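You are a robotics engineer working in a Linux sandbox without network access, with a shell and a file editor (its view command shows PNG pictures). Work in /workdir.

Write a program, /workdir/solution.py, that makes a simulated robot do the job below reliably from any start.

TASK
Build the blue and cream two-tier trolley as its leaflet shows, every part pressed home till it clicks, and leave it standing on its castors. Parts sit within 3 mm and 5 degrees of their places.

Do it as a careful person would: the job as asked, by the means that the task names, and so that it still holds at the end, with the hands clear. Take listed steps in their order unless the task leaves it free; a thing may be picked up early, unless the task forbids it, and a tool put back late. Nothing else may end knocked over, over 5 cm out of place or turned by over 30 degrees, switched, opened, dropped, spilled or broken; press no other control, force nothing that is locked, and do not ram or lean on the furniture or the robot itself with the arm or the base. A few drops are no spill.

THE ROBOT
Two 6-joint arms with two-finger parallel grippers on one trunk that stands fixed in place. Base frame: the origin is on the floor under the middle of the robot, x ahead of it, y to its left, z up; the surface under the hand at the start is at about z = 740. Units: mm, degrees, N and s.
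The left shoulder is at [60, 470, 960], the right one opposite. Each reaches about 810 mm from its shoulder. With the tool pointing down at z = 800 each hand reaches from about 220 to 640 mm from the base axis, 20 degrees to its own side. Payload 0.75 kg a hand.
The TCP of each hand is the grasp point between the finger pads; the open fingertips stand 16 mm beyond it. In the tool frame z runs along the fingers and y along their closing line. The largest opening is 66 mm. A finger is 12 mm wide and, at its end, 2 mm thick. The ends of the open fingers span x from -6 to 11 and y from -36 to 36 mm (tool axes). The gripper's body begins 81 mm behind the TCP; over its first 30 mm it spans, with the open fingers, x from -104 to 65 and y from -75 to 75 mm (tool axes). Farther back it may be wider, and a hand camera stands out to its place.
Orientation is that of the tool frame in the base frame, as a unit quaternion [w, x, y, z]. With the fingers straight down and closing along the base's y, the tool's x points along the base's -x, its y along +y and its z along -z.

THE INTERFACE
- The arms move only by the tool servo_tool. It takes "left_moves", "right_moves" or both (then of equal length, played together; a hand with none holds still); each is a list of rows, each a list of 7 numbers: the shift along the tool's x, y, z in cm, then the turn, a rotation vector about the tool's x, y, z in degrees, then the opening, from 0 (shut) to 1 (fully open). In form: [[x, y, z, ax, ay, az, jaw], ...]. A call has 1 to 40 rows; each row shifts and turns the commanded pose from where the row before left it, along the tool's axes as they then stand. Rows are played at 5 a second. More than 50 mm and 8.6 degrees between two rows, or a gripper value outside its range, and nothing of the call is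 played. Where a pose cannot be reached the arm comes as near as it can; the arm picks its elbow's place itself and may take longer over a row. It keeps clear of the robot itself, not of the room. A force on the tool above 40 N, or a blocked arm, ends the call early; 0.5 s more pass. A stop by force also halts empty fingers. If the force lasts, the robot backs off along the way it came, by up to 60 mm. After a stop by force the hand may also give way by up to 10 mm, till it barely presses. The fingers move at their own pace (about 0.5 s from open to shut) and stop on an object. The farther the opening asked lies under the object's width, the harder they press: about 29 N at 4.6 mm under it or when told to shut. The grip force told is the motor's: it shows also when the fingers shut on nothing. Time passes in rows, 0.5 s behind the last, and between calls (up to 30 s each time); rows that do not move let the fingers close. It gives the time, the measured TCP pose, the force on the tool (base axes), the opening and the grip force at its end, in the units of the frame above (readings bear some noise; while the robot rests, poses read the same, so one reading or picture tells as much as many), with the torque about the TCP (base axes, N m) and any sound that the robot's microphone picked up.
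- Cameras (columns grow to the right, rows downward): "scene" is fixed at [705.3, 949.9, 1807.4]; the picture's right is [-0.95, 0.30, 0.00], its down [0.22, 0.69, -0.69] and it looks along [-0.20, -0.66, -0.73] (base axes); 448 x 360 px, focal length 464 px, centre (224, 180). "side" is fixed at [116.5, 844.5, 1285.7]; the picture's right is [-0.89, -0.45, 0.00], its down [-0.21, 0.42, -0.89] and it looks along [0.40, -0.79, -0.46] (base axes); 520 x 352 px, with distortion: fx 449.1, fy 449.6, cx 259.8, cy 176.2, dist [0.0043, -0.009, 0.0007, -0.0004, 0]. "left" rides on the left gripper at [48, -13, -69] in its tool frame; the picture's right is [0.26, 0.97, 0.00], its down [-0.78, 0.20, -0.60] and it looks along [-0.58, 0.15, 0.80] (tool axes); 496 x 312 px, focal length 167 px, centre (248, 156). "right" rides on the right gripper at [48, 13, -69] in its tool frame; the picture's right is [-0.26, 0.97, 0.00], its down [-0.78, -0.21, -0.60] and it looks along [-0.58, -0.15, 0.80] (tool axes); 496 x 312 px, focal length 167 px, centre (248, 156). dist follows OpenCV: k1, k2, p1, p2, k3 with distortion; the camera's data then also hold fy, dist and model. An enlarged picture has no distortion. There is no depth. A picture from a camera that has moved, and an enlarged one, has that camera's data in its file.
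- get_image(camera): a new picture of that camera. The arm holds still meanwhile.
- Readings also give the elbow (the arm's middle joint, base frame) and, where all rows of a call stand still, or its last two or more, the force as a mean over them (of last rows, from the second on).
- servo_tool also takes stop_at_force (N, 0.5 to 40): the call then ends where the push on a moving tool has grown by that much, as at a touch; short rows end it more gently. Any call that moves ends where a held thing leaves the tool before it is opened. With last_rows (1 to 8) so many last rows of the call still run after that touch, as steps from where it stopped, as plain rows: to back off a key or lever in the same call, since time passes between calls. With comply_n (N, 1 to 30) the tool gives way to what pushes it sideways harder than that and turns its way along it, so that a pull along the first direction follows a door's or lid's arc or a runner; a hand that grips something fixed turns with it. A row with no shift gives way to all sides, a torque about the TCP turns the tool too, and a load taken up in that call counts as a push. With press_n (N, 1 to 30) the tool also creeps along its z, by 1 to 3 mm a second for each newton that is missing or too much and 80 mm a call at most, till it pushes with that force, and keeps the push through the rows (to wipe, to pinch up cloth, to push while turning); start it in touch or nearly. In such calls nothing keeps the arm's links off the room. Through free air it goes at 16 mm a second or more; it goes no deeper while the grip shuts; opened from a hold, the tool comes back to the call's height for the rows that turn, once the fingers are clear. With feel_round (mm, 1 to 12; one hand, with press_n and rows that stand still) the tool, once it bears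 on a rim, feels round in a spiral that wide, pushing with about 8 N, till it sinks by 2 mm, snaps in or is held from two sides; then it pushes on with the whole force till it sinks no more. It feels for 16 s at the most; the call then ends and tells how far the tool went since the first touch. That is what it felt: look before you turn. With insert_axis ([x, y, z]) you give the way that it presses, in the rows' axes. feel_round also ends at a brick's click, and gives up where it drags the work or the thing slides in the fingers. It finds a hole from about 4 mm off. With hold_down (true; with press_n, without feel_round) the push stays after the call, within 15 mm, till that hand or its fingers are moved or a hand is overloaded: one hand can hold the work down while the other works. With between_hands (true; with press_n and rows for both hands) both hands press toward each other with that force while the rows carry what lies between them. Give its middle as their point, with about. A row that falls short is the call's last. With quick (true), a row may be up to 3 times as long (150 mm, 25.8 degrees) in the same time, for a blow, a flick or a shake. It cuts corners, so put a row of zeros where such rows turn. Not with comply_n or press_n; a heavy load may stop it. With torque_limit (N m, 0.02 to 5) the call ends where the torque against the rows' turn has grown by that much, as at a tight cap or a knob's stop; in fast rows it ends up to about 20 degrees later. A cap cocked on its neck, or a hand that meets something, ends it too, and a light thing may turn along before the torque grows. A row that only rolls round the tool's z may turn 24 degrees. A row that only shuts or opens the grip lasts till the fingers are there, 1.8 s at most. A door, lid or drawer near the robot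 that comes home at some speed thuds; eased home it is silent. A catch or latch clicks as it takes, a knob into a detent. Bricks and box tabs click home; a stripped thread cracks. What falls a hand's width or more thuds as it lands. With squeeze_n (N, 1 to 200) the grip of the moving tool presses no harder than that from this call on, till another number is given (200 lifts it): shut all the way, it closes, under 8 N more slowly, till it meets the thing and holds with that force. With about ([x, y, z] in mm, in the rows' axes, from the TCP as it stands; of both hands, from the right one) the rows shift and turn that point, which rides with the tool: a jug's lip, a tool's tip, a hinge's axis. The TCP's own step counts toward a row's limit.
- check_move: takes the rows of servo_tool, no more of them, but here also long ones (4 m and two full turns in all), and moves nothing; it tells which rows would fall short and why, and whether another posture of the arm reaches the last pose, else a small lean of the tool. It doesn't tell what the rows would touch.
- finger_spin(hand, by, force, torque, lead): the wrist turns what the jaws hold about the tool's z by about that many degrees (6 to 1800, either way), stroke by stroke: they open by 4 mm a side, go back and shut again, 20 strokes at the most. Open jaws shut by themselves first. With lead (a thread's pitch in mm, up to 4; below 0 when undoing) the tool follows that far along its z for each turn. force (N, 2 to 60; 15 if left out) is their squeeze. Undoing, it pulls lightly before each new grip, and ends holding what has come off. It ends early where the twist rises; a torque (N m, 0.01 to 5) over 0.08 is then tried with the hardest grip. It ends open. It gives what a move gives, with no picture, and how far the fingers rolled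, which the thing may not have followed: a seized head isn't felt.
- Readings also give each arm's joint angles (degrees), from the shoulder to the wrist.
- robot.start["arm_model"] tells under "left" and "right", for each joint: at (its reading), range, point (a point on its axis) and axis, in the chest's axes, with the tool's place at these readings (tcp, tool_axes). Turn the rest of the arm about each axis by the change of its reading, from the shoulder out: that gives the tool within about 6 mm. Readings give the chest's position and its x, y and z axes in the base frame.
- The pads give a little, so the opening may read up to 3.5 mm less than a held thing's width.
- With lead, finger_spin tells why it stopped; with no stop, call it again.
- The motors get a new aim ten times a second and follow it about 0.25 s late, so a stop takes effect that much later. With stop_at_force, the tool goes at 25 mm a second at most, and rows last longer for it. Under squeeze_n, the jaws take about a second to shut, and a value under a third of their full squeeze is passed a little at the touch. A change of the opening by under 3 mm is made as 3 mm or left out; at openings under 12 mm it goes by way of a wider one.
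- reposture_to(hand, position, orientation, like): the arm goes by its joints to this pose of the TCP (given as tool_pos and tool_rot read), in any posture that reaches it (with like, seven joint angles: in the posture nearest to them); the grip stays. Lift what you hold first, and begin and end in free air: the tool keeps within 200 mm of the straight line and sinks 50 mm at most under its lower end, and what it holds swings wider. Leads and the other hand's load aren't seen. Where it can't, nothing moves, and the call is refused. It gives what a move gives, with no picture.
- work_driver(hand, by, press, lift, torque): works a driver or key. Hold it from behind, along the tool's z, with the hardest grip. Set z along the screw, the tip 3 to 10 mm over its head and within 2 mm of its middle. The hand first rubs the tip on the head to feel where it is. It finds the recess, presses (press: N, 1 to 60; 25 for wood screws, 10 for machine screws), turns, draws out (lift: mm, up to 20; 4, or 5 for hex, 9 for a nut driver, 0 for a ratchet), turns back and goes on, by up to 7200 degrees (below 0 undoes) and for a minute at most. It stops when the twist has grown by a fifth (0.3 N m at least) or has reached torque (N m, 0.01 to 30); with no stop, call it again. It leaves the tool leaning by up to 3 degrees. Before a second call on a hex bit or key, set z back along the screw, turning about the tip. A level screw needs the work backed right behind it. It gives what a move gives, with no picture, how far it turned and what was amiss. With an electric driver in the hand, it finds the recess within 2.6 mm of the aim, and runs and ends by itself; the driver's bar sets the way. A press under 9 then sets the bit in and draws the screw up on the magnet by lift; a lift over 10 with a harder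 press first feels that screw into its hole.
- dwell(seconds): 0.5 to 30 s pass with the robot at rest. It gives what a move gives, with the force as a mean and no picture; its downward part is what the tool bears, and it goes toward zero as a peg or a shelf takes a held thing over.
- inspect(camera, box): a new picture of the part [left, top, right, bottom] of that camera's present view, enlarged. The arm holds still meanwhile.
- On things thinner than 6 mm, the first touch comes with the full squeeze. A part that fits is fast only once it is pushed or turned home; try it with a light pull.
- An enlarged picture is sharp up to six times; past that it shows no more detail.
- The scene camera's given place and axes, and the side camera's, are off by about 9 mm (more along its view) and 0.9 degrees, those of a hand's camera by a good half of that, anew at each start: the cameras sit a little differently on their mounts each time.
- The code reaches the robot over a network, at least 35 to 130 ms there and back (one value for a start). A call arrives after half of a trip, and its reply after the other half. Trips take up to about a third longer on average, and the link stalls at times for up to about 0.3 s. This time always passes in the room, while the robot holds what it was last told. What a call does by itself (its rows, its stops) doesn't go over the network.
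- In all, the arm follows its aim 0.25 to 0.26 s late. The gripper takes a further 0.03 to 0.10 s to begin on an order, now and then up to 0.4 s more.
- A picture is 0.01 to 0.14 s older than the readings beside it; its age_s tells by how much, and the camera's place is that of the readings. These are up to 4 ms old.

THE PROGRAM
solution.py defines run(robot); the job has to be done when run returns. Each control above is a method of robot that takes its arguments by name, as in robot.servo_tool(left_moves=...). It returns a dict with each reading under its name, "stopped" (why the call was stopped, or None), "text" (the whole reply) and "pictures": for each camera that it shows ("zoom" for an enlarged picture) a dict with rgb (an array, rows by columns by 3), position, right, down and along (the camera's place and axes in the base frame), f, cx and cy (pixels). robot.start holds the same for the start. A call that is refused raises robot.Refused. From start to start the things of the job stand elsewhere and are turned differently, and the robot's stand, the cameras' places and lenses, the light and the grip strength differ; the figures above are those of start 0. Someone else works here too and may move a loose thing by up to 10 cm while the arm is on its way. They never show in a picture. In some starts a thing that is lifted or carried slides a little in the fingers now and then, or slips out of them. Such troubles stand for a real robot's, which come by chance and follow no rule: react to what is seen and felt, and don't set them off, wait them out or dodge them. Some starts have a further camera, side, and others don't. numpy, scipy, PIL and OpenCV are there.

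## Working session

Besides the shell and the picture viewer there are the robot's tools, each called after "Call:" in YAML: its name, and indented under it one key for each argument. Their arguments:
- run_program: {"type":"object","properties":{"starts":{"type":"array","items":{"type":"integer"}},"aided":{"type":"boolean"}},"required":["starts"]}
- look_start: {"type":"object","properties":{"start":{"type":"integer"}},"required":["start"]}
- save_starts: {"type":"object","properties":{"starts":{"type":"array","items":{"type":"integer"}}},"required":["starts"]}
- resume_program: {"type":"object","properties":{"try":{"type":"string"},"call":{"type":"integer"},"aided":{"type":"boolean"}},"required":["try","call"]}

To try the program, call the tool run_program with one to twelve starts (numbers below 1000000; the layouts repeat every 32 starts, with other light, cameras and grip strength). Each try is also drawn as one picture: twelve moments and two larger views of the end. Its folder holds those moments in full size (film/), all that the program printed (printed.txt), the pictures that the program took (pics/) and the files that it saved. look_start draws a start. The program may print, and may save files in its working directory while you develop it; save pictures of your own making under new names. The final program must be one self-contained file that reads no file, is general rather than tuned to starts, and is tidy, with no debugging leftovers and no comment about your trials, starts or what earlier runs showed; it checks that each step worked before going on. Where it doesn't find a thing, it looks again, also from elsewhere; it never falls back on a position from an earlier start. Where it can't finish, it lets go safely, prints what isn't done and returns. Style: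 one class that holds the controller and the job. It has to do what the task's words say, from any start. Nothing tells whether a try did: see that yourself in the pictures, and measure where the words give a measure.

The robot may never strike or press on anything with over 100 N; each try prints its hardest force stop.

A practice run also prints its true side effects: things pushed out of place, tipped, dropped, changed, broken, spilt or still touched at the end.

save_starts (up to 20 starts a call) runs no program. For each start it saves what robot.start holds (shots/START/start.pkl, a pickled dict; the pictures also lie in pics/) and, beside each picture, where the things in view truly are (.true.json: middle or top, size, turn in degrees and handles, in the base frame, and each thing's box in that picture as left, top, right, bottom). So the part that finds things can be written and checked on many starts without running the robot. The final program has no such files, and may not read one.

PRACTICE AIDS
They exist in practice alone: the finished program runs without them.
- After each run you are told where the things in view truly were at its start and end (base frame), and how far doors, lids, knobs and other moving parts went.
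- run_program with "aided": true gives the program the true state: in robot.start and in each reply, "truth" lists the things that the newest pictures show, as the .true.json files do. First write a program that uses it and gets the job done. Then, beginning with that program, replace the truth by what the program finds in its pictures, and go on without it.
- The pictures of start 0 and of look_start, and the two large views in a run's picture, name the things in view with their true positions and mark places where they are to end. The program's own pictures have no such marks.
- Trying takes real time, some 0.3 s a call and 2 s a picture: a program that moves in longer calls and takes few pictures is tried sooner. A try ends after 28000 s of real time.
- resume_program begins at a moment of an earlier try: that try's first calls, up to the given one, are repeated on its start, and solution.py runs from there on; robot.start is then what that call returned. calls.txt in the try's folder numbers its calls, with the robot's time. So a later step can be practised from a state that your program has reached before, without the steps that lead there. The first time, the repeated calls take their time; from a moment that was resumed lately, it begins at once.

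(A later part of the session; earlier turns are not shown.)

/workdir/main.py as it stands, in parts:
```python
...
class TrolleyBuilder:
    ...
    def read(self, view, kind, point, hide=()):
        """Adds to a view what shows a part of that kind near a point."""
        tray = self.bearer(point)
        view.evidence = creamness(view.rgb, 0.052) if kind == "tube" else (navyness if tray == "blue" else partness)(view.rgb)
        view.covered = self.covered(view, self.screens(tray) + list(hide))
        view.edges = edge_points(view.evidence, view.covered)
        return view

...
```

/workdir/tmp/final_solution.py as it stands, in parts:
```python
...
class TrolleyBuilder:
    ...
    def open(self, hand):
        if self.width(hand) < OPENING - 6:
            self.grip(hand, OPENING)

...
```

View /workdir/tmp/o.png

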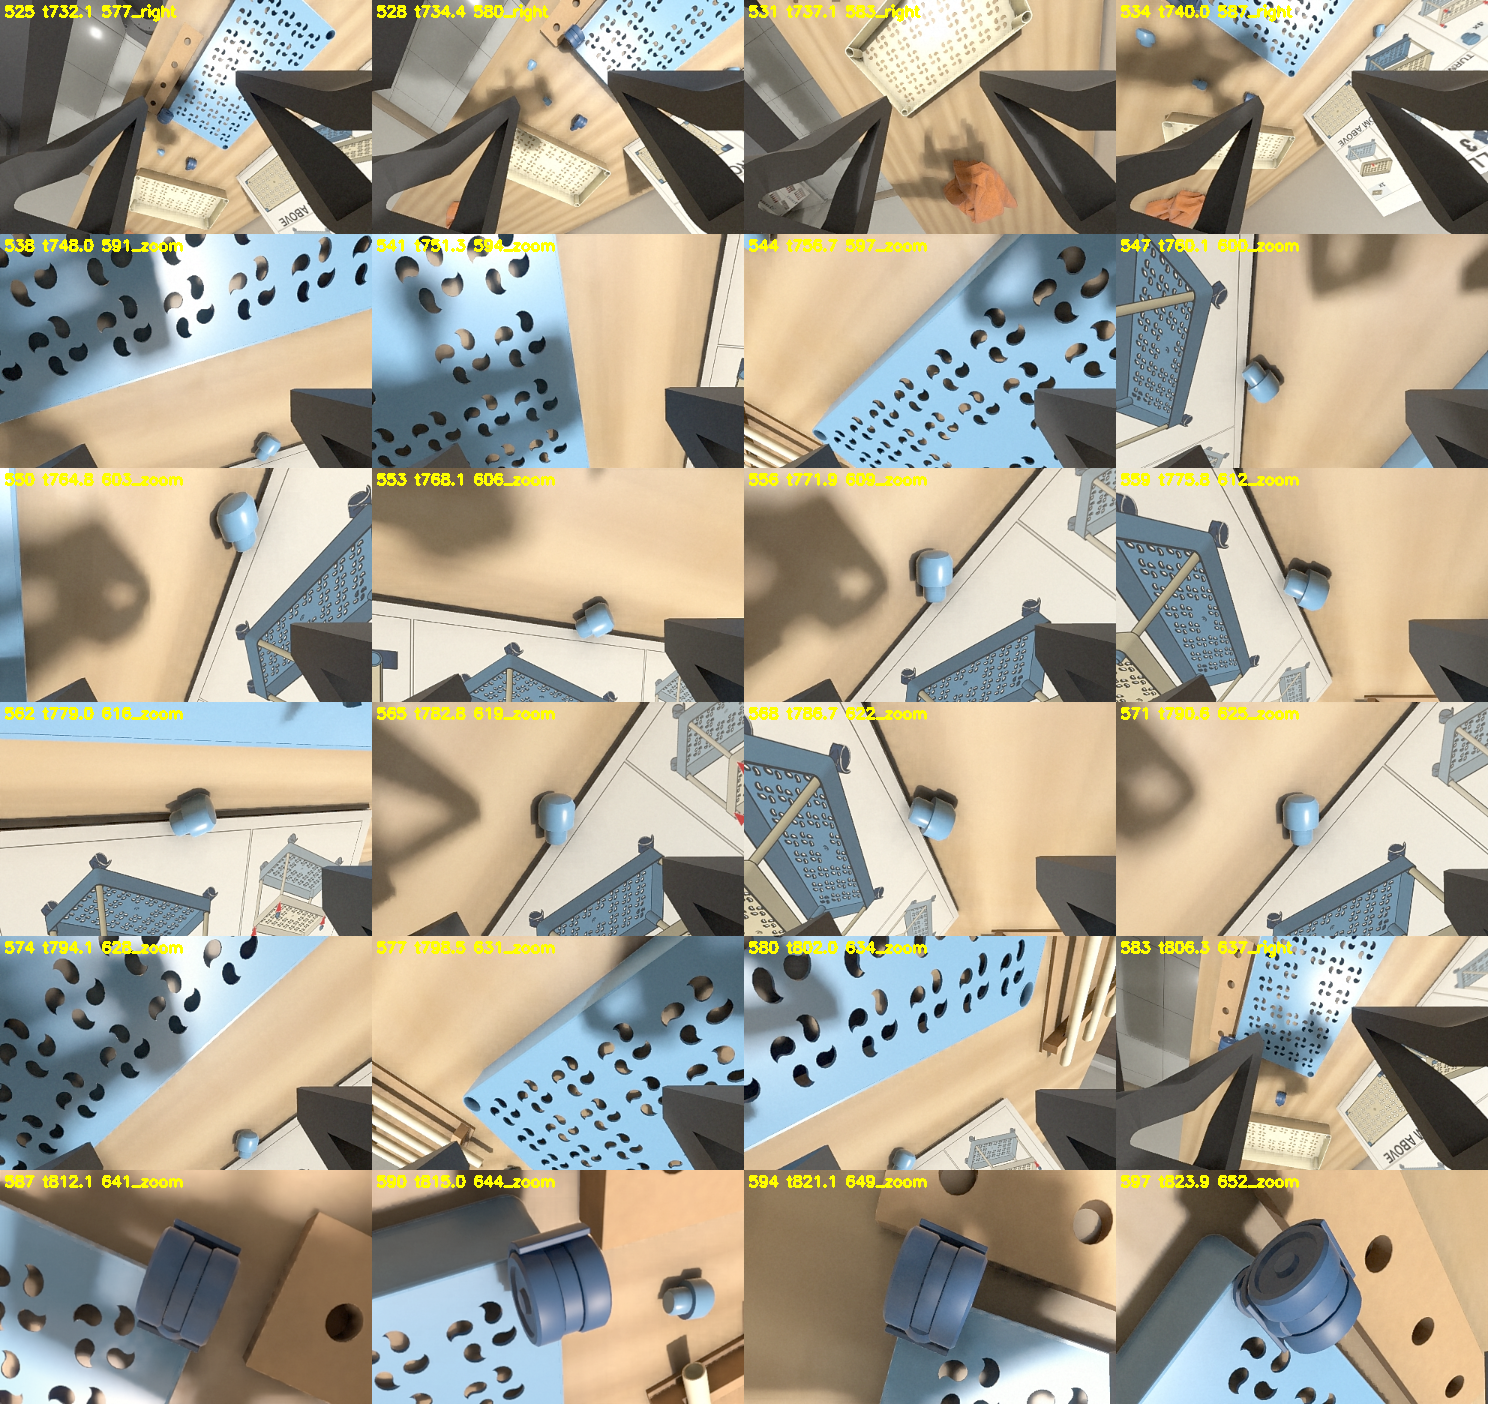

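```bash
cd /workdir && sed -n 1,215p src/30_parts.py
```

```text
def level(T, height):
    """The pose of a tray that lies flat at that height, either way up."""
    return frame(about(2, heading(T[:3, 0])) @ about(0, 180 * (T[2, 2] < 0)), [*T[:2, 3], height])


# ---------------------------------------------------------------- the small parts
# A part's frame lies at the end that goes into a socket, z along the part. A castor's wheel
# trails toward x and turns about y. Shapes are lists of convex pieces.

def lathe(*profile, arc=(0, 345), n=24):
    circle = about(2, np.linspace(*arc, n))[:, :2, 0]
    return np.vstack([flat(radius * circle, z) for radius, z in profile])


AXLE = np.array([8.5, 0, 36.3])
WHEEL = frame(np.c_[X, Z, -Y], AXLE)
TUBE_LENGTH, TUBE_PITCH, TUBE_HEIGHTS = 180.0, 45.0, (22.0, 6.2)
END_FOR_END = shift(Z * TUBE_LENGTH) @ turn(0, 180)
SHAPES = {
    "castor": [lathe((5.4, 0), (6.2, 1.2), (6.2, 15)), lathe((7.85, 15), (7.85, 18)), lathe((6.9, 18), (6.9, 32)),
               place(WHEEL, lathe((13, -11.9), (13.8, -11), (13.8, 11), (13, 11.9))),
               place(WHEEL, lathe((16.1, -10.5), (16.1, 10.5), arc=(-177, -10), n=12))],
    "cap": [lathe((5.4, 0), (6.2, 1.2), (6.2, 9)), lathe((9.1, 9), (9.1, 17.5), (7, 22))],
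    "tube": [lathe((6.2, 0), (6.2, TUBE_LENGTH))]}
MIDDLE = {"castor": np.array([5, 0, 28.0]), "cap": np.array([0, 0, 14.0]), "tube": Z * TUBE_LENGTH / 2}
RESTS = {  # the ways in which a part comes to lie, the usual one first
    "castor": [about(1, pitch) for pitch in (59, -91, 0, 15, 35)] + [about(0, 90), about(0, -90)],
    "cap": [about(1, 90), np.eye(3), about(1, 180)]}
BLOCKS = {"cap strip": (50, (200, 44, 14)), "castor block": (60, (236, 56, 22))}  # hole pitch, size
FAINT = 0.3  # the sharpness of an edge that is barely to be seen
TRAY_BLUE = np.array([0.70, 1, 1.22])
FINGER = ((18, -4, 11, 4), (-30, -20, 21, 24), (-50, -26, 33, 31), (-75, -32, 33, 38))  # z, x range, thickness
CALIBRATION_VIEWS = (  # yaw, tilt and roll of the left tool, and the camera's distance
    (0, 0, 0, 230), (10, 25, -30, 260), (-30, 30, 40, 210), (-45, 45, 0, 300), (-50, 80, 25, 260),
    (-85, 70, -50, 250), (-80, 25, 20, 200), (-140, 10, 0, 240), (-100, -15, 0, 170), (-60, 0, 60, 280),
    (-40, 15, -70, 170), (-10, 50, 60, 220))


def part_box(kind, T):
    points = np.vstack(SHAPES[kind])
    return box(T @ shift((points.min(0) + points.max(0)) / 2), np.ptp(points, axis=0) - 2)


def corners(solid, margin=0):
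    return place(solid.T, grid((1, -1), (1, -1), (1, -1)).T * (solid.half + margin))


def paint(image, pixels, value=1):
    """Fills the convex hull of the pixels."""
    hull = cv2.convexHull(np.round((np.clip(pixels, -4000, 4000) - 0.5) * 8).astype(np.int32))
    cv2.fillConvexPoly(image, hull, value, shift=3)


def shade(image, view, ends, nearest):
    """Fills the outline of the convex body with these corners, as far as it lies beyond a depth."""
    points = (ends[:, None, None] + (ends[:, None] - ends[:, None, None]) * np.linspace(0, 1, 12)[:, None]).reshape(-1, 3)
    points = points[place(inv(view.T), points)[:, 2] > nearest]
    if len(points):
        paint(image, project(view, points))


def hues(rgb, blur=0.8):
    """Red over green and green over blue, as logarithms, and the brightness."""
    light = np.log(cv2.GaussianBlur(rgb.astype(np.float32), (0, 0), blur) + 4)
    return light[..., 0] - light[..., 1], light[..., 1] - light[..., 2], np.exp(light[..., 1])


def blueness(rgb):
    """From -1 on wood, paper and cream plastic to 1 on blue plastic."""
    red, green, _ = hues(rgb)
    return np.clip(-(red + green + 0.12) / 0.12, -1, 1)


def partness(rgb):
    """Like blueness, but it takes in the castors' dark grey hubs and cuts edges in their middle."""
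    r, _, b = cv2.split(cv2.GaussianBlur(rgb.astype(np.float32), (0, 0), 0.9))
    share = np.interp(r, [60, 110], [0.82, 1.05]).astype(np.float32)
    return np.clip((b - share * r - 2) / (0.1 * r + 4), -1, 1)


def navyness(rgb):
    """From -1 on the blue tray, whose blue is greenish, to 1 on the castors."""
    r, g, b = cv2.split(cv2.GaussianBlur(rgb.astype(np.float32), (0, 0), 1.2))
    return np.clip((b - g - 0.92 * np.abs(g - r) - 1.5) / (0.02 * g + 0.7), -1, 1)


def creamness(rgb, gap=0.08):
    """From -1 on wood and blue plastic to 1 on cream plastic, which is at least by the gap less red than the wood."""
    red, green, light = hues(rgb)
    wood = min(np.median(np.r_[red[red > 0.14], 0.2]), 0.23)
    return np.clip(np.minimum((wood - gap - red) / 0.06, np.maximum((green - 0.07) / 0.06, (light - 235) / 10)), -1, 1)


def bar(length, width, yaw, reach, at=(0, 0)):
    """A square picture, reach pixels from middle to edge, of a turned rectangle."""
    u, v = np.meshgrid(*[np.arange(-reach, reach + 1)] * 2)
    p = np.stack([u, v], -1) @ about(2, yaw)[:2, :2] - at
    return np.clip(np.array([length, width]) / 2 + 0.5 - np.abs(p), 0, 1).prod(-1).astype(np.float32)


def best_turns(image, kernel, yaws):
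    """The best response of a turned kernel at each pixel, and the yaw that gives it."""
    responses = np.array([cv2.filter2D(image, -1, kernel(yaw), borderType=cv2.BORDER_CONSTANT) for yaw in yaws])
    return responses.max(0), np.asarray(yaws)[responses.argmax(0)]


def edge_points(evidence, covered):
    """Points, finer than a pixel, where the evidence changes its sign."""
    contours, _ = cv2.findContours((evidence > 0).astype(np.uint8), cv2.RETR_LIST, cv2.CHAIN_APPROX_NONE)
    u, v = np.vstack([c[::3, 0] for c in contours if len(c) > 60] + [np.zeros((0, 2), int)]).T
    blocked = cv2.dilate(np.pad(covered[1:-1, 1:-1], 1, constant_values=True).astype(np.uint8), np.ones((7, 7)))
    u, v = u[blocked[v, u] == 0], v[blocked[v, u] == 0]
    slope = np.c_[cv2.Sobel(evidence, -1, 1, 0)[v, u], cv2.Sobel(evidence, -1, 0, 1)[v, u]] / 8
    steep = norm(slope)[:, None] + 1e-6
    return np.c_[u, v] + 0.5 - slope / steep * np.clip(evidence[v, u, None] / steep, 0, 1)


def outline_distance(view, T, shape, pixels):
    """How far the pixels lie outside the outline of a shape, in mm at the shape."""
    distances = []
    for piece in shape:
        hull = cv2.convexHull(project(view, place(T, piece)).astype(np.float32))[:, 0].astype(float)
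        edges = np.roll(hull, -1, 0) - hull
        long = norm(edges) > 0.05
        normals = unit(edges[long]) @ [[0, -1], [1, 0]]
        distances.append((pixels @ normals.T - (hull[long] * normals).sum(1)).max(1))
    return np.min(distances, 0) * place(inv(view.T), place(T, shape[-1].mean(0)))[2] / view.f


def fit_outline(views, T, kind, prior, reach=(3, 2, 1.2, 0.8)):
    """Moves a part, from T, until its outline lies on the edges in the views.

    The prior weighs turns about and shifts along the part's own axes.
    """
    def pose(x):
        return T @ shift(MIDDLE[kind]) @ twist(x) @ shift(-MIDDLE[kind])

    x = np.zeros(6)
    for limit in reach:
        near = [v.edges[np.abs(outline_distance(v, pose(x), SHAPES[kind], v.edges)) < 1.5 * limit] for v in views]
        x = fit(lambda x: np.concatenate([outline_distance(v, pose(x), SHAPES[kind], p) for v, p in zip(views, near)]),
                x, prior, [limit, limit], step=0.05)
    return pose(x)


def agreement(views, T, kind):
    """The mean evidence inside the outline of a part, over the views."""
    total, area = 0.0, 1.0
    for view in views:
        inside = np.zeros(view.evidence.shape, np.uint8)
        for piece in SHAPES[kind]:
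            paint(inside, project(view, place(T, piece)))
        total += view.evidence[(inside > 0) & ~view.covered].sum()
        area += ((inside > 0) & ~view.covered).sum()
    return total / area


def contour(view, T, kind):
    """Points of a part, in its own axes, that make its outline in a view, and the outline's normals there."""
    points, normals = [], []
    for piece in SHAPES[kind]:
        ends = piece[cv2.convexHull(project(view, place(T, piece)).astype(np.float32), returnPoints=False)[:, 0]]
        for a, b in zip(ends, np.roll(ends, -1, 0)):
            points += list(np.linspace(a, b, int(norm(b - a) / 2) + 1, endpoint=False))
            normal = unit(np.diff(project(view, place(T, [a, b])), axis=0)[0]) @ [[0, -1], [1, 0]]
            normals += [normal] * (len(points) - len(normals))
    pixels = project(view, place(T, points))
    u, v = np.clip(pixels, 0, np.array(view.covered.shape[::-1]) - 1).astype(int).T
    seen = (outline_distance(view, T, SHAPES[kind], pixels) > -0.2) & ~view.covered[v, u] & (norm(pixels - np.c_[u, v]) < 2)
    return np.array(points)[seen], np.array(normals)[seen]


def support(views, T, kind):
    """The share of a part's outline that runs along edges in the views."""
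    near = [False]
    for view in views:
        pixels = project(view, place(T, contour(view, T, kind)[0]))
        near += list(cKDTree(view.edges).query(pixels)[0] * norm(T[:3, 3] - view.T[:3, 3]) / view.f < 1.5)
    return np.mean(near)


def sharpness(view, points, normals, blur):
    """For rows of points: how much each looks like an edge with that normal in the picture, and how much like clutter."""
    sigma = blur * view.f / norm(points[len(points) // 2].reshape(-1, 3).mean(0) - view.T[:3, 3])
    r, g, b = cv2.split(cv2.GaussianBlur(np.log(view.rgb + 10, dtype=np.float32), (0, 0), sigma) * np.float32(sigma / 8))
    image, pixels = cv2.merge([g, 3 * (r - g), 3 * (g - b)]), (project(view, points) - 0.5).astype(np.float32)
    dx, dy, seen = (cv2.remap(layer, pixels.reshape(len(points), -1, 2), None, cv2.INTER_LINEAR).reshape(*points.shape[:-1], -1)
                    for layer in (cv2.Sobel(image, -1, 1, 0), cv2.Sobel(image, -1, 0, 1), np.float32(~view.covered)))
    across, along = (norm(dx * n[..., :1] + dy * n[..., 1:]) for n in (normals, normals @ [[0, -1], [1, 0]]))
    return (np.where(seen[..., 0] > 0.5, np.maximum(across - 1.5 * along, 0) / (across + 0.03), FAINT),
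            np.where(seen[..., 0] > 0.5, along / (along + 0.03), FAINT / 2))


def contrast(view, T, kind, poses, blur):
    """For each of the poses, which lie near T: how sharply the picture changes across the part's outline."""
    points, normals = contour(view, T, kind)
    return sharpness(view, place(poses, points), normals, blur)[0] if len(points) else np.zeros((len(poses), 1))


def track(views, T, kind, plane):
    """Finds a part that may have slid or pivoted from T in the x-z plane of a frame of its own; with a score."""
    for blur, step, counts in ((0.7, 1, (11, 0, 11, 4)), (0.4, 0.5, (3, 3, 3, 2)), (0.25, 0.2, (2, 2, 2, 2))):
        x, y, z, pivot = step * grid(*(range(-n, n + 1) for n in counts))
        poses = T @ plane @ frame(about(1, 3 * pivot), np.c_[x, y, z]) @ inv(plane)
        score = np.hstack([contrast(view, T, kind, poses, blur) for view in views]).mean(1)
        best = np.argmax(score - (x ** 2 + z ** 2 + 4 * pivot ** 2 + 20 * y ** 2) / 4000)
        T = poses[best]
    return T, score[best]


def track_tube(views, T, grip):
    """Finds the low end of a tube that may have moved a little from T in fingers at the pose grip; with a score.

    First comes the axis, with sharp edges beside it and no clutter between them, and then the end along it.
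```

```bash
cd /workdir && python3 - <<'E'
import glob,re
n=0
for f in sorted(glob.glob('runs/0[5-7]*_start*/notes.txt')):
    if f.split('/')[1][:3] in ('058','059','060'): pass
    L=open(f).read().split('\n'); n+=1
    for i,l in enumerate(L):
        if 'TROUBLE' in l and ('lost its load' in l or 'slipped out' in l):
            took=next((L[j] for j in range(i,-1,-1) if ' took ' in L[j] or 'handed' in L[j]),'')
            prev=next((L[j] for j in range(i-1,-1,-1) if re.search(r'\] (meet|lay|insert|lift|mount|took|handed)',L[j])),'')
            t=lambda s:int(re.search(r't(\d+)',s).group(1))
            src=next((L[j] for j in range(i,-1,-1) if re.search(r'\] (grasps|examine|tube fit)',L[j])),'')
            m=re.search(r'\[ ?(\d+\.?\d*) +(-?\d+\.?\d*) +(7\d+)',src[8:])
            print(f.split('/')[1][:3],f.split('/')[1][9:],took.split('] ',1)[1][:16],'dt',t(l)-t(took),'|',prev.split('] ',1)[1][:28],'| from',m and m.groups()[:2],'left tool' if 'left the tool' in L[i-1]+L[i-2] else '')
print(n)
E
```

```text
053 2 handed 29.7 [-0. dt 14 | insert castor 3 0 11.11 [ 46 | from ('405.52', '475.22') left tool
055 33 handed 31.4 [ 0. dt 14 | insert castor 2 23 27.76 [ 2 | from ('396.67', '294.03') left tool
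055 41 took tube [10.8] dt 139 | lift [0, 0, 0] | from ('482.36', '317.04') 
059 71 took cap [16.6] dt 6 | lay [433.  340.  746.2] -80. | from ('372.85', '-34.36') left tool
060 100 took tube [10.8] dt 8 | insert tube 0 7 12.63 [-23.7 | from ('559.38', '444.35') left tool
060 81 took stem [13.6] dt 2 | lift [56, 46, 48] | from ('473.76', '171.67') left tool
060 81 took lump [16.4] dt 6 | lay [ 421.  -270.   746.2] 4 | from None left tool
061 21 took stem [10.7] dt 3 | lift [0, 0, 0] | from ('350.02', '27.09') left tool
061 21 took stem [10.5] dt 3 | lift [0, 0, 0] | from ('560.37', '357.67') left tool
061 23 took stem [12.8] dt 2 | lift [0, 0, 0] | from ('338.32', '-128.84') left tool
062 55 handed 28.1 [ 2. dt 59 | insert castor 1 0 15.21 [ -3 | from ('373.54', '-50.8') 
066 133 took wall [1.5] dt 3 | took wall [1.5] | from ('516.03', '322.72') left tool
068 174 took wheel [24.2 dt 2 | lift [84, 60, 57] | from ('390.47', '293.74') left tool
069 156 took wall [1.6] dt 4 | took wall [1.6] | from ('516.54', '310.31') left tool
069 157 took wall [1.6] dt 2 | took wall [1.6] | from ('525.13', '337.32') left tool
072 167 took stem [11.1] dt 3 | lift [0, 0, 0] | from ('296.88', '161.85') left tool
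074 183 took stem [10.8] dt 2 | lift [0, 0, 0] | from ('337.22', '191.5') left tool
075 195 took wall [1.5] dt 61 | mount 17.62 [ 53.94  42.11   | from ('609.47', '472.81') left tool
142
```

```bash
cd /workdir && wc -l src/*.py && ls runs | tail -20 && cat mk.sh
```

```text
   239 src/10_math.py
   131 src/20_pattern.py
   471 src/30_parts.py
   367 src/50_control.py
   503 src/60_survey.py
   898 src/70_handle.py
     3 src/90_run.py
  2612 total
075_start194
075_start195
075_start196
075_start197
076_start198
076_start199
076_start200
076_start201
076_start202
076_start203
076_start204
076_start205
077_start206
077_start207
077_start208
077_start209
077_start210
077_start211
077_start212
077_start213
#!/bin/bash
cd /workdir && cat src/[0-9]*.py > main.py && python3 -c "import main"
```

```bash
cd /workdir && cat src/60_survey.py
```

```text
    # ------------------------------------------------------------ calibration

    def sight_blue_tray(self):
        """The rough pose of the blue tray, which lies upside down."""
        plane = frame(about(2, 90) @ about(0, 180), [0, 0, TABLE + TRAY[2]])
        for y, hand in product((0, 150, -150), HANDS):
            view = self.look(hand, [450, y, TABLE], 380, direction=[-0.5, 0.3 * SIDE[hand], 1])
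            found = None
            if view:
                _, _, stats, middles = cv2.connectedComponentsWithStats((blueness(view.rgb) > 0).astype(np.uint8))
                for blob in 1 + np.argsort(-stats[1:, 4])[:2]:
                    found = found or find_pattern(view, plane @ shift([*onto(view, plane, middles[[blob]])[0], 0]))
            self.park(hand)
            if found and len(found.points) > 50:
                return level(found.T, TABLE + TRAY[2])
        raise RuntimeError("the blue tray is not to be seen")

    def pattern_views(self, hand, tray):
        """Sightings of the tray's pattern from many postures."""
        arm, s, sightings = self.arms[hand], SIDE[hand], []
        for yaw, tilt, roll, distance in CALIBRATION_VIEWS:
            R = pointing(s * yaw, tilt, s * roll)
            eye = tray[:3, 3] + [-30, 50 * s, 0] - distance * R @ unit([-0.15, 0, 1])
            T = frame(R, eye - R @ arm.eye[:3, 3])
            T[2, 3] = max(T[2, 3], TABLE + 130)
            q = self.inverse(hand, shift(unit(arm.shoulder - T[:3, 3]) * np.arange(0, 200, 10)[:, None]) @ T)
            q = q[(q[:, 2] > 38) & (np.abs(q[:, 4]) > 12) & (self.room(hand, q) > 25)]
            if len(q) and self.travel(hand, q[0]):
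                found = find_pattern(self.picture(hand), tray)
                if found and len(found.points) > 35 and found.lead > 1.5:
                    sightings.append(found)
        self.park(hand)
        return sightings

    def calibrate(self):
        """Fits joint offsets, shoulder places and camera mounts to views of the blue tray."""
        for _ in range(3):
            tray = self.sight_blue_tray()
            self.solids["blue"] = tray_box(tray)
            self.solids["leaflet"] = box(shift([tray[0, 3] + 200, 0, TABLE]), [200, 2000, 700])
            sightings = {hand: self.pattern_views(hand, tray) for hand in HANDS}
            if min(map(len, sightings.values())) < 7:
                continue

            def model(x, hand):
                x = x[3:21] if hand == "left" else x[21:]
                return x[:6], shift(self.arms[hand].shoulder) @ twist(x[6:12]), camera_mount(hand) @ twist(x[12:])

            def moved(x):
                return tray @ shift([*x[:2], 0]) @ turn(2, x[2])

            def misses(x):
                result = []
                for hand in HANDS:
                    offsets, base, eye = model(x, hand)
                    by_arm = base @ chain(np.array([f.view.q for f in sightings[hand]]) + offsets)[2]
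                    by_sight = moved(x) @ np.array([inv(f.T) @ f.view.T for f in sightings[hand]]) @ inv(eye)
                    miss = inv(by_sight) @ by_arm
                    result.append(np.c_[miss[:, :3, 3], 4 * rotvec(miss[:, :3, :3])])
                return np.concatenate(result)

            prior = np.repeat([0.08, 0.08, 1.0, 0.04, 0.6, 0.08], 3)
            x = fit(lambda x: misses(x).ravel(), np.zeros(39), np.r_[0, 0, 0, prior, prior],
                    (200, 50, 10, 4, 2, 1.5, 1.5))
            if (np.abs(misses(x)).max(1) < 1.5).mean() > 0.8:
                for hand, arm in self.arms.items():
                    arm.offsets, arm.base, arm.eye = model(x, hand)
                    self.balance(hand, sightings[hand])
                self.note("cal", [len(s) for s in sightings.values()], np.sqrt((misses(x) ** 2).mean(0)), np.abs(misses(x)).max(), moved(x)[:3, 3])
                self.set_tray("blue", moved(x))
                return [found.view for hand in HANDS for found in sightings[hand]]
        raise RuntimeError("the arms could not be calibrated")

    def balance(self, hand, sightings):
        """Takes a camera's colour cast from the blue tray, and brings the sightings' views up to date."""
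        arm, colours = self.arms[hand], []
        for found in sightings:
            beside = place(found.T, flat(found.points + PITCH / 2)[np.abs(found.points).max(1) < 60])
            u, v = np.clip(project(found.view, beside).astype(int), 0, IMAGE_SIZE - 1).T
            colours.append(found.view.rgb[v, u])
        colour = np.median(np.vstack(colours), 0)
        gain = (TRAY_BLUE * colour[1] / colour).astype(np.float32)
        arm.gain = arm.gain * gain
        for view in (found.view for found in sightings):
            view.rgb, view.T = view.rgb * gain, self.forward(hand, view.q) @ arm.eye
            view.fingers = [(self.forward(hand, view.q), OPENING)]

    def set_tray(self, name, T):
        """Notes where a tray is, and with it all that is fitted to it."""
        poses = {name: T}
        if self.stacked:
            poses = {"blue": T @ shift(-Z * STOREY * (name == "cream")), "cream": T @ shift(Z * STOREY * (name == "blue"))}
        self.trays.update(poses)
        for name, T in poses.items():
            self.solids[name] = tray_box(T)
            for (kind, (tray, height, size)), corner in product(FITTED.items(), range(4)):
                self.solids.pop(f"{name} {kind} {corner}", None)
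                if tray == name and corner in self.fitted[kind]:
                    self.solids[f"{name} {kind} {corner}"] = box(T @ shift(SOCKETS[corner] + Z * height), size)

    def trolley(self):
        """The names of the solids that make up the trolley so far."""
        return [name for name in self.solids if name.split()[0] in ("blue", "cream")[:1 + self.stacked]]

    def top(self):
        """The name of the trolley's top tray."""
        return "cream" if self.stacked else "blue"

    def ground(self, tray):
        """The height of a tray's floor; without a tray, of the table."""
        return self.trays[tray][2, 3] + FLOOR * (self.trays[tray][2, 2] > 0) if tray else TABLE

    def bearer(self, point):
        """The name of the tray whose floor is under a point, if any."""
        under = [name for name, T in self.trays.items()
                 if point[2] > self.ground(name) and (np.abs(place(inv(T), point))[:2] < TRAY[:2] / 2).all()]
        return max(under, key=self.ground, default=None)

    def screens(self, tray):
        """The names of the trolley's solids that may hide what lies on a tray, or on the table."""
        return [name for name in self.solids if name.startswith(tray + " ")] if tray else self.trolley()

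    def note(self, *what):
        pass

    # ------------------------------------------------------------ the table from above

    def layers(self, views, plane, extent, hide=()):
        """The views laid on a plane at 2 mm a pixel; nan where one doesn't show the plane well."""
        u, v = np.meshgrid(*(np.arange(-e, e, 2.0) for e in extent))
        points, result = place(plane, np.stack([u, v, 0 * u], -1)), []
        for view in views:
            marked = Record(**{**vars(view), "rgb": np.dstack([view.rgb, self.covered(view, hide)]).astype(np.float32)})
            image, seen = rectify(marked, plane, extent, 0.5)
            sight = view.T[:3, 3] - points
            seen &= (image[..., 3] == 0) & (sight @ plane[:3, 2] > 0.55 * norm(sight))
            result.append(np.where(seen[..., None], image[..., :3], np.float32(np.nan)))
        return np.array(result), points

    def chart(self, views, height, hide=()):
        """The table from above, sharp at a height: the median of the views, and each pixel's place."""
        layers, points = self.layers(views, shift([500, 0, TABLE + height]), (300, 760), hide)
        count = np.isfinite(layers[..., 0]).sum(0)
        median = np.take_along_axis(np.sort(layers, 0), (np.maximum(count, 1) - 1)[None, ..., None] // 2, 0)[0]
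        return Record(rgb=np.nan_to_num(median), points=points, count=count)

    def scan(self, again=0):
        """Pictures of the whole table from above; each time again from other places."""
        views = []
        for hand in HANDS:
            self.open_hand(hand)
            for x, y in ((340, 100), (340, 380), (560, 450), (600, 200)):
                target = np.array([x, y * SIDE[hand], TABLE]) + min(again, 1) * self.random.normal(size=3) * [40, 60, 0]
                views.append(self.look(hand, target, 300, ignore=self.solids))
            self.park(hand)
        return [view for view in views if view]

    def open_hand(self, hand):
        if self.width(hand) < OPENING - 6:
            self.grip(hand, OPENING)

    def find_leaflet(self, views):
        """Puts the leaflet, which stands behind the blue tray, among the solids."""
        chart, tray = self.chart(views, 0, ["blue"]), self.trays["blue"][:3, 3]
        red, green, _ = hues(chart.rgb, 0.5)
        paper = ((np.abs(red) < 0.1) & (np.abs(green) < 0.16) & (chart.count > 0)).astype(np.uint8)
        paper = cv2.morphologyEx(paper, cv2.MORPH_OPEN, np.ones((9, 4))) > 0
        paper &= (chart.points[..., 0] > tray[0]) & (np.abs(chart.points[..., 1] - tray[1]) < 160)
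        rows = np.flatnonzero(paper.any(1))
        if len(rows) < 40:
            return
        x, y, _ = chart.points[rows, paper.argmax(1)[rows]].T
        a, b = fit(lambda p: x - np.median(x) - p[0] - p[1] * (y - tray[1]) / 100, [0, 0], [0, 0], (30, 10, 5, 3, 3))
        foot = frame(about(2, -np.degrees(np.arctan(b / 100))), [np.median(x) + a - 2, tray[1], TABLE])
        along = np.arange(-350, 350, 2.0)
        u, v = ((place(foot, np.c_[0 * along + 10, along, 0 * along]) - chart.points[0, 0])[:, :2] / 2).astype(int).T
        wood = np.convolve(red[np.clip(v, 0, len(red) - 1), np.clip(u, 0, red.shape[1] - 1)] > 0.13, np.ones(7), "same") > 6
        low, high = along[wood & (along < -100)].max(initial=-350), along[wood & (along > 100)].min(initial=350)
        foot = foot @ shift(Y * (low + high) / 2)

        def blur(lean):
            face = foot @ turn(1, lean - 90) @ shift(X * 90)
            light = self.layers(views, face, (70, 140))[0].sum(-1)
            light = light[np.isfinite(light).mean((1, 2)) > 0.1]
            light /= np.nanmedian(light, (1, 2), keepdims=True)
            return np.nanmean(np.abs(light[:, None] - light))

        lean = min(range(4, 36, 2), key=blur) - 2
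        self.solids["leaflet"] = box(foot @ turn(1, lean) @ shift([100, 0, 170]), [200, high - low, 340])
        self.note("leaflet", foot[:3, 3], heading(foot[:3, 0]), high - low, lean)

    def find_blocks(self, views):
        """Puts the wooden blocks among the solids; each shows a row of four holes."""
        for name, (pitch, size) in BLOCKS.items():
            chart = self.chart(views, size[2], ["rest", "rail 55", "rail -55"])
            red, _, light = hues(chart.rgb, 1.2)
            dark = 1 - light / cv2.morphologyEx(light, cv2.MORPH_CLOSE, np.ones((11, 11)))
            dark *= cv2.erode((red > 0.12).astype(np.uint8), np.ones((9, 9)))
            dark = np.minimum(dark, 0.3)

            def holes(yaw):
                spots = sum(bar(4, 4, yaw, 60, (k * pitch / 2, 0)) for k in (-1.5, -0.5, 0.5, 1.5))
                ground = bar(size[0] / 2 - 4, size[1] / 2 - 4, yaw, 60)
                return spots / spots.sum() - 2 * ground / ground.sum()

            score, yaw = best_turns(dark, holes, range(0, 180, 3))
            at = np.unravel_index(score.argmax(), score.shape)
            self.note(name, score[at], chart.points[at], yaw[at])
            if score[at] > 0.06:
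                self.solids[name] = box(frame(about(2, yaw[at]), chart.points[at] - Z * size[2] / 2), np.add(size, 3))

    def find_tubes(self, views):
        """Poses of the tubes that lie level on their rest or on the table, the clearest first."""
        def kernel(yaw):
            core = bar(TUBE_LENGTH / 2, 5, yaw, 54)
            rim = bar(TUBE_LENGTH / 2 + 12, 15, yaw, 54) - bar(TUBE_LENGTH / 2 + 2, 8, yaw, 54)
            return core / core.sum() - 1.5 * rim / rim.sum()

        charts = [self.chart(views, height, self.trolley() + ["cream", "leaflet"]) for height in TUBE_HEIGHTS]
        creams = [np.float32((creamness(chart.rgb) + 1) / 2 * (chart.count > 0)) for chart in charts]
        score, yaw = map(np.array, zip(*(best_turns(cream, kernel, range(-90, 90, 2)) for cream in creams)))
        points, tubes = np.array([chart.points for chart in charts]), []
        score[self.inland(points) < 20] = 0
        if "rest" in self.solids:
            score[np.equal(box_distance(self.solids["rest"], points) < 20, [[[False]], [[True]]])] *= 0.8
        while score.max() > 0.45 and len(tubes) + len(self.fitted["tube"]) < 4:
            at = np.unravel_index(score.argmax(), score.shape)
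            T = frame(about(2, yaw[at]) @ about(1, 90), points[at])
            self.note("tube", score[at], points[at], yaw[at])
            score[box_distance(box(T, [60, 30, 310]), points) < 0] = 0
            tubes.append(T @ shift(-MIDDLE["tube"]))
        return tubes

    def find_stray_tubes(self, views):
        """Poses that tubes may have, however they lie: rows of points that look thin and cream from all sides."""
        points = np.float32(np.mgrid[self.front:740:3.5, -620:560:3.5, TABLE + 2:TABLE + 100:4].reshape(3, -1).T)
        votes, seen = np.zeros((2, len(points)))
        for view in views:
            light = hues(view.rgb)[2]
            thin = (creamness(view.rgb, 0.065) > 0) & (light > 1.1 * cv2.morphologyEx(light, cv2.MORPH_OPEN, np.ones((17, 17))))
            thin = cv2.morphologyEx(np.uint8(thin), cv2.MORPH_OPEN, np.ones((3, 3))) > 0
            clear = ~self.covered(view, [name for name in self.trolley() if name != "blue"] + ["cream", "leaflet"])
            clear &= thin | ~self.covered(view, ["blue"])
            u, v = np.clip(project(view, points) + 1, 0, IMAGE_SIZE + 1).astype(int).T
            votes += np.pad(thin & clear, 1)[v, u]
            seen += np.pad(clear, 1)[v, u]
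        worth = np.where(votes > 1, 2.5 * votes - 1.5 * seen, 0)
        points, worth, tubes = points[worth > 0], worth[worth > 0], []
        while len(tubes) < 3 and (T := find_rod(points, worth, self.random)) is not None:
            self.note("stray", place(T, MIDDLE["tube"]), heading(T[:3, 2]), slope(T))
            apart = box_distance(part_box("tube", T), points) > 20
            points, worth, tubes = points[apart], worth[apart], tubes + [T]
        return tubes

    def list_tubes(self, tubes):
        """Lists those of the tubes that aren't known yet, and puts the rest that bears them among the solids."""
        for T in tubes:
            if all(box_distance(self.solids[name], place(T, MIDDLE["tube"])) > 15 for name in self.loose("tube")):
                self.register("tube", place(T, MIDDLE["tube"]), T)
        borne = np.array([T for T in tubes if T[2, 3] == TABLE + TUBE_HEIGHTS[0]])
        if len(borne) < 2:
            return
        middles, known = place(borne, MIDDLE["tube"]), self.solids.get("rest")
        rest = frame(about(2, heading(borne[0, :3, 2])), [*middles[0, :2], TABLE])
        offsets = place(inv(rest), middles)[:, :2]
        offsets = offsets[(np.abs(offsets) < [25, 3.4 * TUBE_PITCH]).all(1)]
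        rest, spare = rest @ shift([*(offsets.min(0) + offsets.max(0)) / 2, 0]), 3 * TUBE_PITCH - np.ptp(offsets[:, 1])
        if spare < 2.5 * TUBE_PITCH and (known is None or 204 + spare < 2 * known.half[1]
                                         or (np.abs(place(inv(known.T), middles))[:, :2].min(0) > [25, known.half[1]]).any()):
            self.solids["rest"] = box(rest, [150, 184 + spare, 8])
            for x in (55, -55):
                self.solids[f"rail {x}"] = box(rest @ shift(X * x), [21, 184 + spare, 48])

    def find_cream_tray(self, views):
        """Looks for the cream tray on the table. True if it was found."""
        chart = self.chart(views, 10, ["blue", "leaflet"])
        cream = cv2.blur(creamness(chart.rgb) * (chart.count > 0), (70, 70))
        for _ in range(3):
            point = chart.points[np.unravel_index(cream.argmax(), cream.shape)]
            if self.locate_tray("cream", shift([*point[:2], TABLE]), self.nearer(point)):
                return True
            cream[norm(chart.points - point) < 150] = -1
        return False

    def refind_cream_tray(self):
        seen = self.locate_tray("cream", self.trays["cream"], self.nearer(self.trays["cream"][:3, 3]))
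        self.expect(seen or self.find_cream_tray(self.scan(1)), "the cream tray is not to be seen")

    def find_blue_things(self, views, tray=None):
        """Lists the small blue things on the table, or on a tray, that aren't known yet, with a guess at their kind."""
        hide = self.screens(tray) + self.measured() + ["cream", "leaflet"] * (tray is None)
        chart = self.chart(views, self.ground(tray) - TABLE + 10, hide)
        known = [part.point for part in self.parts.values() if part.T is None]
        blue = ((navyness if tray == "blue" else blueness)(chart.rgb) > 0) & (chart.points[..., 0] > self.front)
        count, labels = cv2.connectedComponents(cv2.morphologyEx(np.uint8(blue), cv2.MORPH_OPEN, np.ones((3, 3))))
        for blob in (labels == label for label in range(1, count)):
            area, light = 4 * blob.sum(), np.median(chart.rgb[blob][:, 1])
            point = chart.points[blob].mean(0)
            if 100 < area < 5000 and self.bearer(point) == tray and all(norm(point - other) > 20 for other in known):
                self.register("castor" if area > 6.5 * light and len(self.fitted["castor"]) < 4 else "cap", point)
                self.note("thing", tray, point, area, light)

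    def search_trays(self):
        """Looks for small parts that have fallen into the cream tray or onto the upturned blue one."""
        for name in ["cream"] + ["blue"] * int(self.trays["blue"][2, 2] < 0):
            middle = self.trays[name][:3, 3]
            self.park(OTHER[self.nearer(middle)])
            self.find_blue_things(self.look_round(3, self.nearer(middle), middle, 260, ignore=self.solids), name)

    def find_table(self, views):
        """Finds the table's front and left edges, and keeps places well within them."""
        chart = self.chart(views, 0)
        wood = cv2.morphologyEx((hues(chart.rgb, 1)[0] > 0.13).astype(np.uint8), cv2.MORPH_OPEN, np.ones((7, 7)))
        x, y = chart.points[0, :, 0], chart.points[:, 0, 1]
        self.front = np.median(x[wood[np.abs(y) < 300].argmax(1)])
        self.left = np.median(y[::-1][wood[::-1, (x > self.front + 10) & (x < self.front + 200)].argmax(0)])
        self.spots = flat(grid(np.arange(self.front + 35, 620, 10), np.arange(-400, self.left - 40, 10)).T, TABLE)
        self.note("table", self.front, self.left)

    def inland(self, points):
        """How far points lie within the table's front and left edges."""
        return np.minimum(points[..., 0] - self.front, self.left - points[..., 1])

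    def register(self, kind, point, T=None):
        """Puts a loose part on the list and among the solids."""
        name = next(name for name in (f"part {i}" for i in range(999)) if name not in self.parts)
        self.parts[name] = Record(kind=kind, point=point, T=T)
        size = [44, 44, 104] if kind == "castor" else [24, 24, 40]
        self.solids[name] = box(shift(point - 10 * Z), size) if T is None else part_box(kind, T)
        return name

    def forget(self, name):
        del self.parts[name], self.solids[name]

    def loose(self, kind):
        return [name for name, part in self.parts.items() if part.kind == kind]

    def measured(self):
        """The names of the castors and caps on the table whose pose is known."""
        return [name for name, part in self.parts.items() if part.kind != "tube" and part.T is not None]

    def survey(self):
        """Calibrates the arms and finds everything on the table."""
        views = self.calibrate() + self.scan()
        self.find_trolley()
        self.find_leaflet(views)
        self.expect(self.find_cream_tray(views) or self.find_cream_tray(self.scan(1)), "the cream tray is not to be seen")
        self.find_table(views)
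        self.list_tubes(self.find_tubes(views))
        self.find_blocks(views)
        self.find_blue_things(views)
        self.site = self.choose_site()

    def take_stock(self):
        """Looks where the trolley and the loose parts now are."""
        self.find_trolley()
        self.park(*HANDS)
        if not self.stacked:
            self.refind_cream_tray()
            self.park(*HANDS)
        views = self.scan(1)
        self.find_blue_things(views)
        self.list_tubes(self.find_tubes(views))

    def nearer(self, point):
        """The hand whose shoulder is nearer to a point."""
        return min(HANDS, key=lambda hand: norm(point - self.arms[hand].shoulder))

    def sight_tray(self, name, guess, hand):
        """Yields poses of a tray near the guess, as a hand sees its pattern from up to three sides."""
        floor, seen = shift(Z * FLOOR * (guess[2, 2] > 0)), []
        while len(seen) < 3 and (view := self.look(hand, guess[:3, 3], 230, ignore=[name, *self.parts], avoid=seen)):
            seen.append(view)
            found = find_pattern(view, guess @ floor)
            if found and len(found.points) > 35 and found.lead > 1:
                self.note("tray", name, len(found.points), found.T[:3, 3], found.T[:3, 2], heading(found.T[:3, 0]))
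                yield found.T @ inv(floor)

    def locate_tray(self, name, guess, hand):
        """Measures a tray that lies level at about the guess. True if its pattern was seen so."""
        for T in self.sight_tray(name, guess, hand):
            if np.abs(place(T, SOCKETS)[:, 2] - guess[2, 3]).max() < 8:
                self.set_tray(name, level(T, guess[2, 3]))
                return True
        return False

    def find_trolley(self):
        """Measures the trolley's top tray. If need be it looks around, and tries a bare tray either way up."""
        name = self.top()
        guesses = [self.trays[name]]
        if len(self.fitted["castor"]) == 4 and not self.fitted["tube"]:
            guesses = [level(T, TABLE + (CASTOR_HEIGHT if T[2, 2] > 0 else TRAY[2]))
                       for T in guesses[0] @ turn(0, np.array([0, 180]))]
        for aside, guess in product(([0, 0, 0], [0, -90, 0], [0, 90, 0], [-90, 0, 0]), guesses):
            hand = self.nearer(guess[:3, 3] + aside)
            self.park(OTHER[hand])
            if self.locate_tray(name, shift(aside) @ guess, hand):
                return
        raise RuntimeError("the trolley is not to be seen standing")

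    # ------------------------------------------------------------ parts from close by

    def read(self, view, kind, point, hide=()):
        """Adds to a view what shows a part of that kind near a point."""
        tray = self.bearer(point)
        view.evidence = creamness(view.rgb, 0.052) if kind == "tube" else (navyness if tray == "blue" else partness)(view.rgb)
        view.covered = self.covered(view, self.screens(tray) + list(hide))
        view.edges = edge_points(view.evidence, view.covered)
        return view

    def measure(self, name, hand):
        """Looks closely at a castor or cap. Its new name on the list, or None if nothing is there."""
        point = self.parts[name].point
        for _ in range(3):
            tray = self.bearer(point)
            views = (self.look_round(3, hand, point, 160, 120, ignore=[name, tray])
                     or self.look_round(3, hand, point, 160, 120, ignore=self.solids))
            self.forget(name)
            views = [self.read(view, "castor", point, self.measured()) for view in views]
            matches = [match_part(views, kind, point, self.ground(tray))
                       for kind in RESTS if views and len(self.fitted[kind]) < 4]
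            matches = [found for found in matches if found and box_distance(self.solids["blue"], found.point) > 0]
            if not matches:
                return None
            best = max(matches, key=lambda found: (found.sure, found.area))
            self.note("examine", best.kind, best.sure, best.merit, best.point, best.T[:3, 2], best.T[:3, 1])
            name, point = self.register(best.kind, best.point, best.T if best.sure else None), best.point
            if best.sure:
                self.find_blue_things(views, tray)
                return name
            if box_distance(self.solids["blue"], point) < 25:  # it may be the edge of the tray, if that has moved
                self.locate_tray(self.top(), self.trays[self.top()], hand)
        self.forget(name)
        return None

    def examine(self, name, hand):
        """Measures a castor or cap and its neighbours, by that hand if it is near enough. Returns as measure does."""
        if norm(self.parts[name].point - self.arms[hand].shoulder) > 680:
            hand = self.nearer(self.parts[name].point)
        self.park(OTHER[hand])
        name = self.measure(name, hand)
        for other, part in list(self.parts.items()) if name else ():
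            if part.T is None and norm(part.point - self.parts[name].point) < 70:
                self.measure(other, hand)
        return name

    def awkwardness(self, name):
        """How often a part has been found out of reach where it lies."""
        return sum(norm(self.parts[name].point - point) < 15 for point in self.awkward)

    def find(self, kind, hand):
        """The name of a castor or cap, as near to that hand as there is one, freshly measured."""
        def trouble(name):
            point = self.parts[name].point
            return norm(point - self.arms[hand].shoulder) + 500 * bool(self.bearer(point)) + 1000 * self.awkwardness(name)

        for again in range(4):
            for _ in range(12):
                names = [name for name, part in self.parts.items() if part.kind == kind or again and part.T is None]
                if not names:
                    break
                name = self.examine(min(names, key=trouble), hand)
                if name and self.parts[name].kind == kind:
                    return name
            for name in self.measured() if again else ():
                self.forget(name)
            self.find_blue_things(self.scan(again))
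            if again:
                self.search_trays()
        raise LookupError(f"no further {kind} is to be found")

    def measure_tube(self, name):
        """Looks at a tube from above and from both sides. Its new name on the list, or None if it isn't there."""
        part, hand = self.parts[name], self.nearer(self.parts[name].point)
        self.park(OTHER[hand])
        self.open_hand(hand)
        views = [self.look(hand, part.point, 250, direction=Z + aside * part.T[:3, 1], ignore=self.solids)
                 for aside in (0.7, 0, -0.7)]
        views = [self.read(view, "tube", part.point, ["cream"]) for view in views if view]
        self.forget(name)
        if not views:
            return None
        fits = [fit_outline(views, part.T @ shift(Y * aside), "tube", [0.3, 10, 10, 10, 0.1, 1], (5, 3, 2, 1.5))
                for aside in (0, -6, 6)]
        T = max(fits + [part.T], key=lambda T: agreement(views, T, "tube"))
        if agreement(views, T, "tube") < 0.65:
            strays = [T for T in self.find_stray_tubes(views) if norm(place(T, MIDDLE["tube"]) - part.point) < 70]
            T = max(strays + [T], key=lambda T: agreement(views, T, "tube") - 0.1 * any(T is stray for stray in strays))
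        self.note("tube fit", agreement(views, T, "tube"), support(views, T, "tube"), place(T, MIDDLE["tube"]), place(T, MIDDLE["tube"]) - part.point, slope(T))
        point, inside = place(T, MIDDLE["tube"]), agreement(views, T, "tube")
        on_table = point[0] > self.front
        return self.register("tube", point, T) if on_table and inside > max(0.4, 0.6 - support(views, T, "tube")) else None

    def find_tube(self):
        """The name of the loose tube that lies nearest to the trolley's site, freshly measured."""
        views = []
        for again in range(5):
            for name in sorted(self.loose("tube"), key=lambda name: norm(self.parts[name].point - self.site[:3, 3])):
                if name := self.measure_tube(name):
                    return name
            views += self.scan(again)
            self.list_tubes(self.find_tubes(views) + self.find_stray_tubes(views))
        raise LookupError("no further tube is to be found")
```

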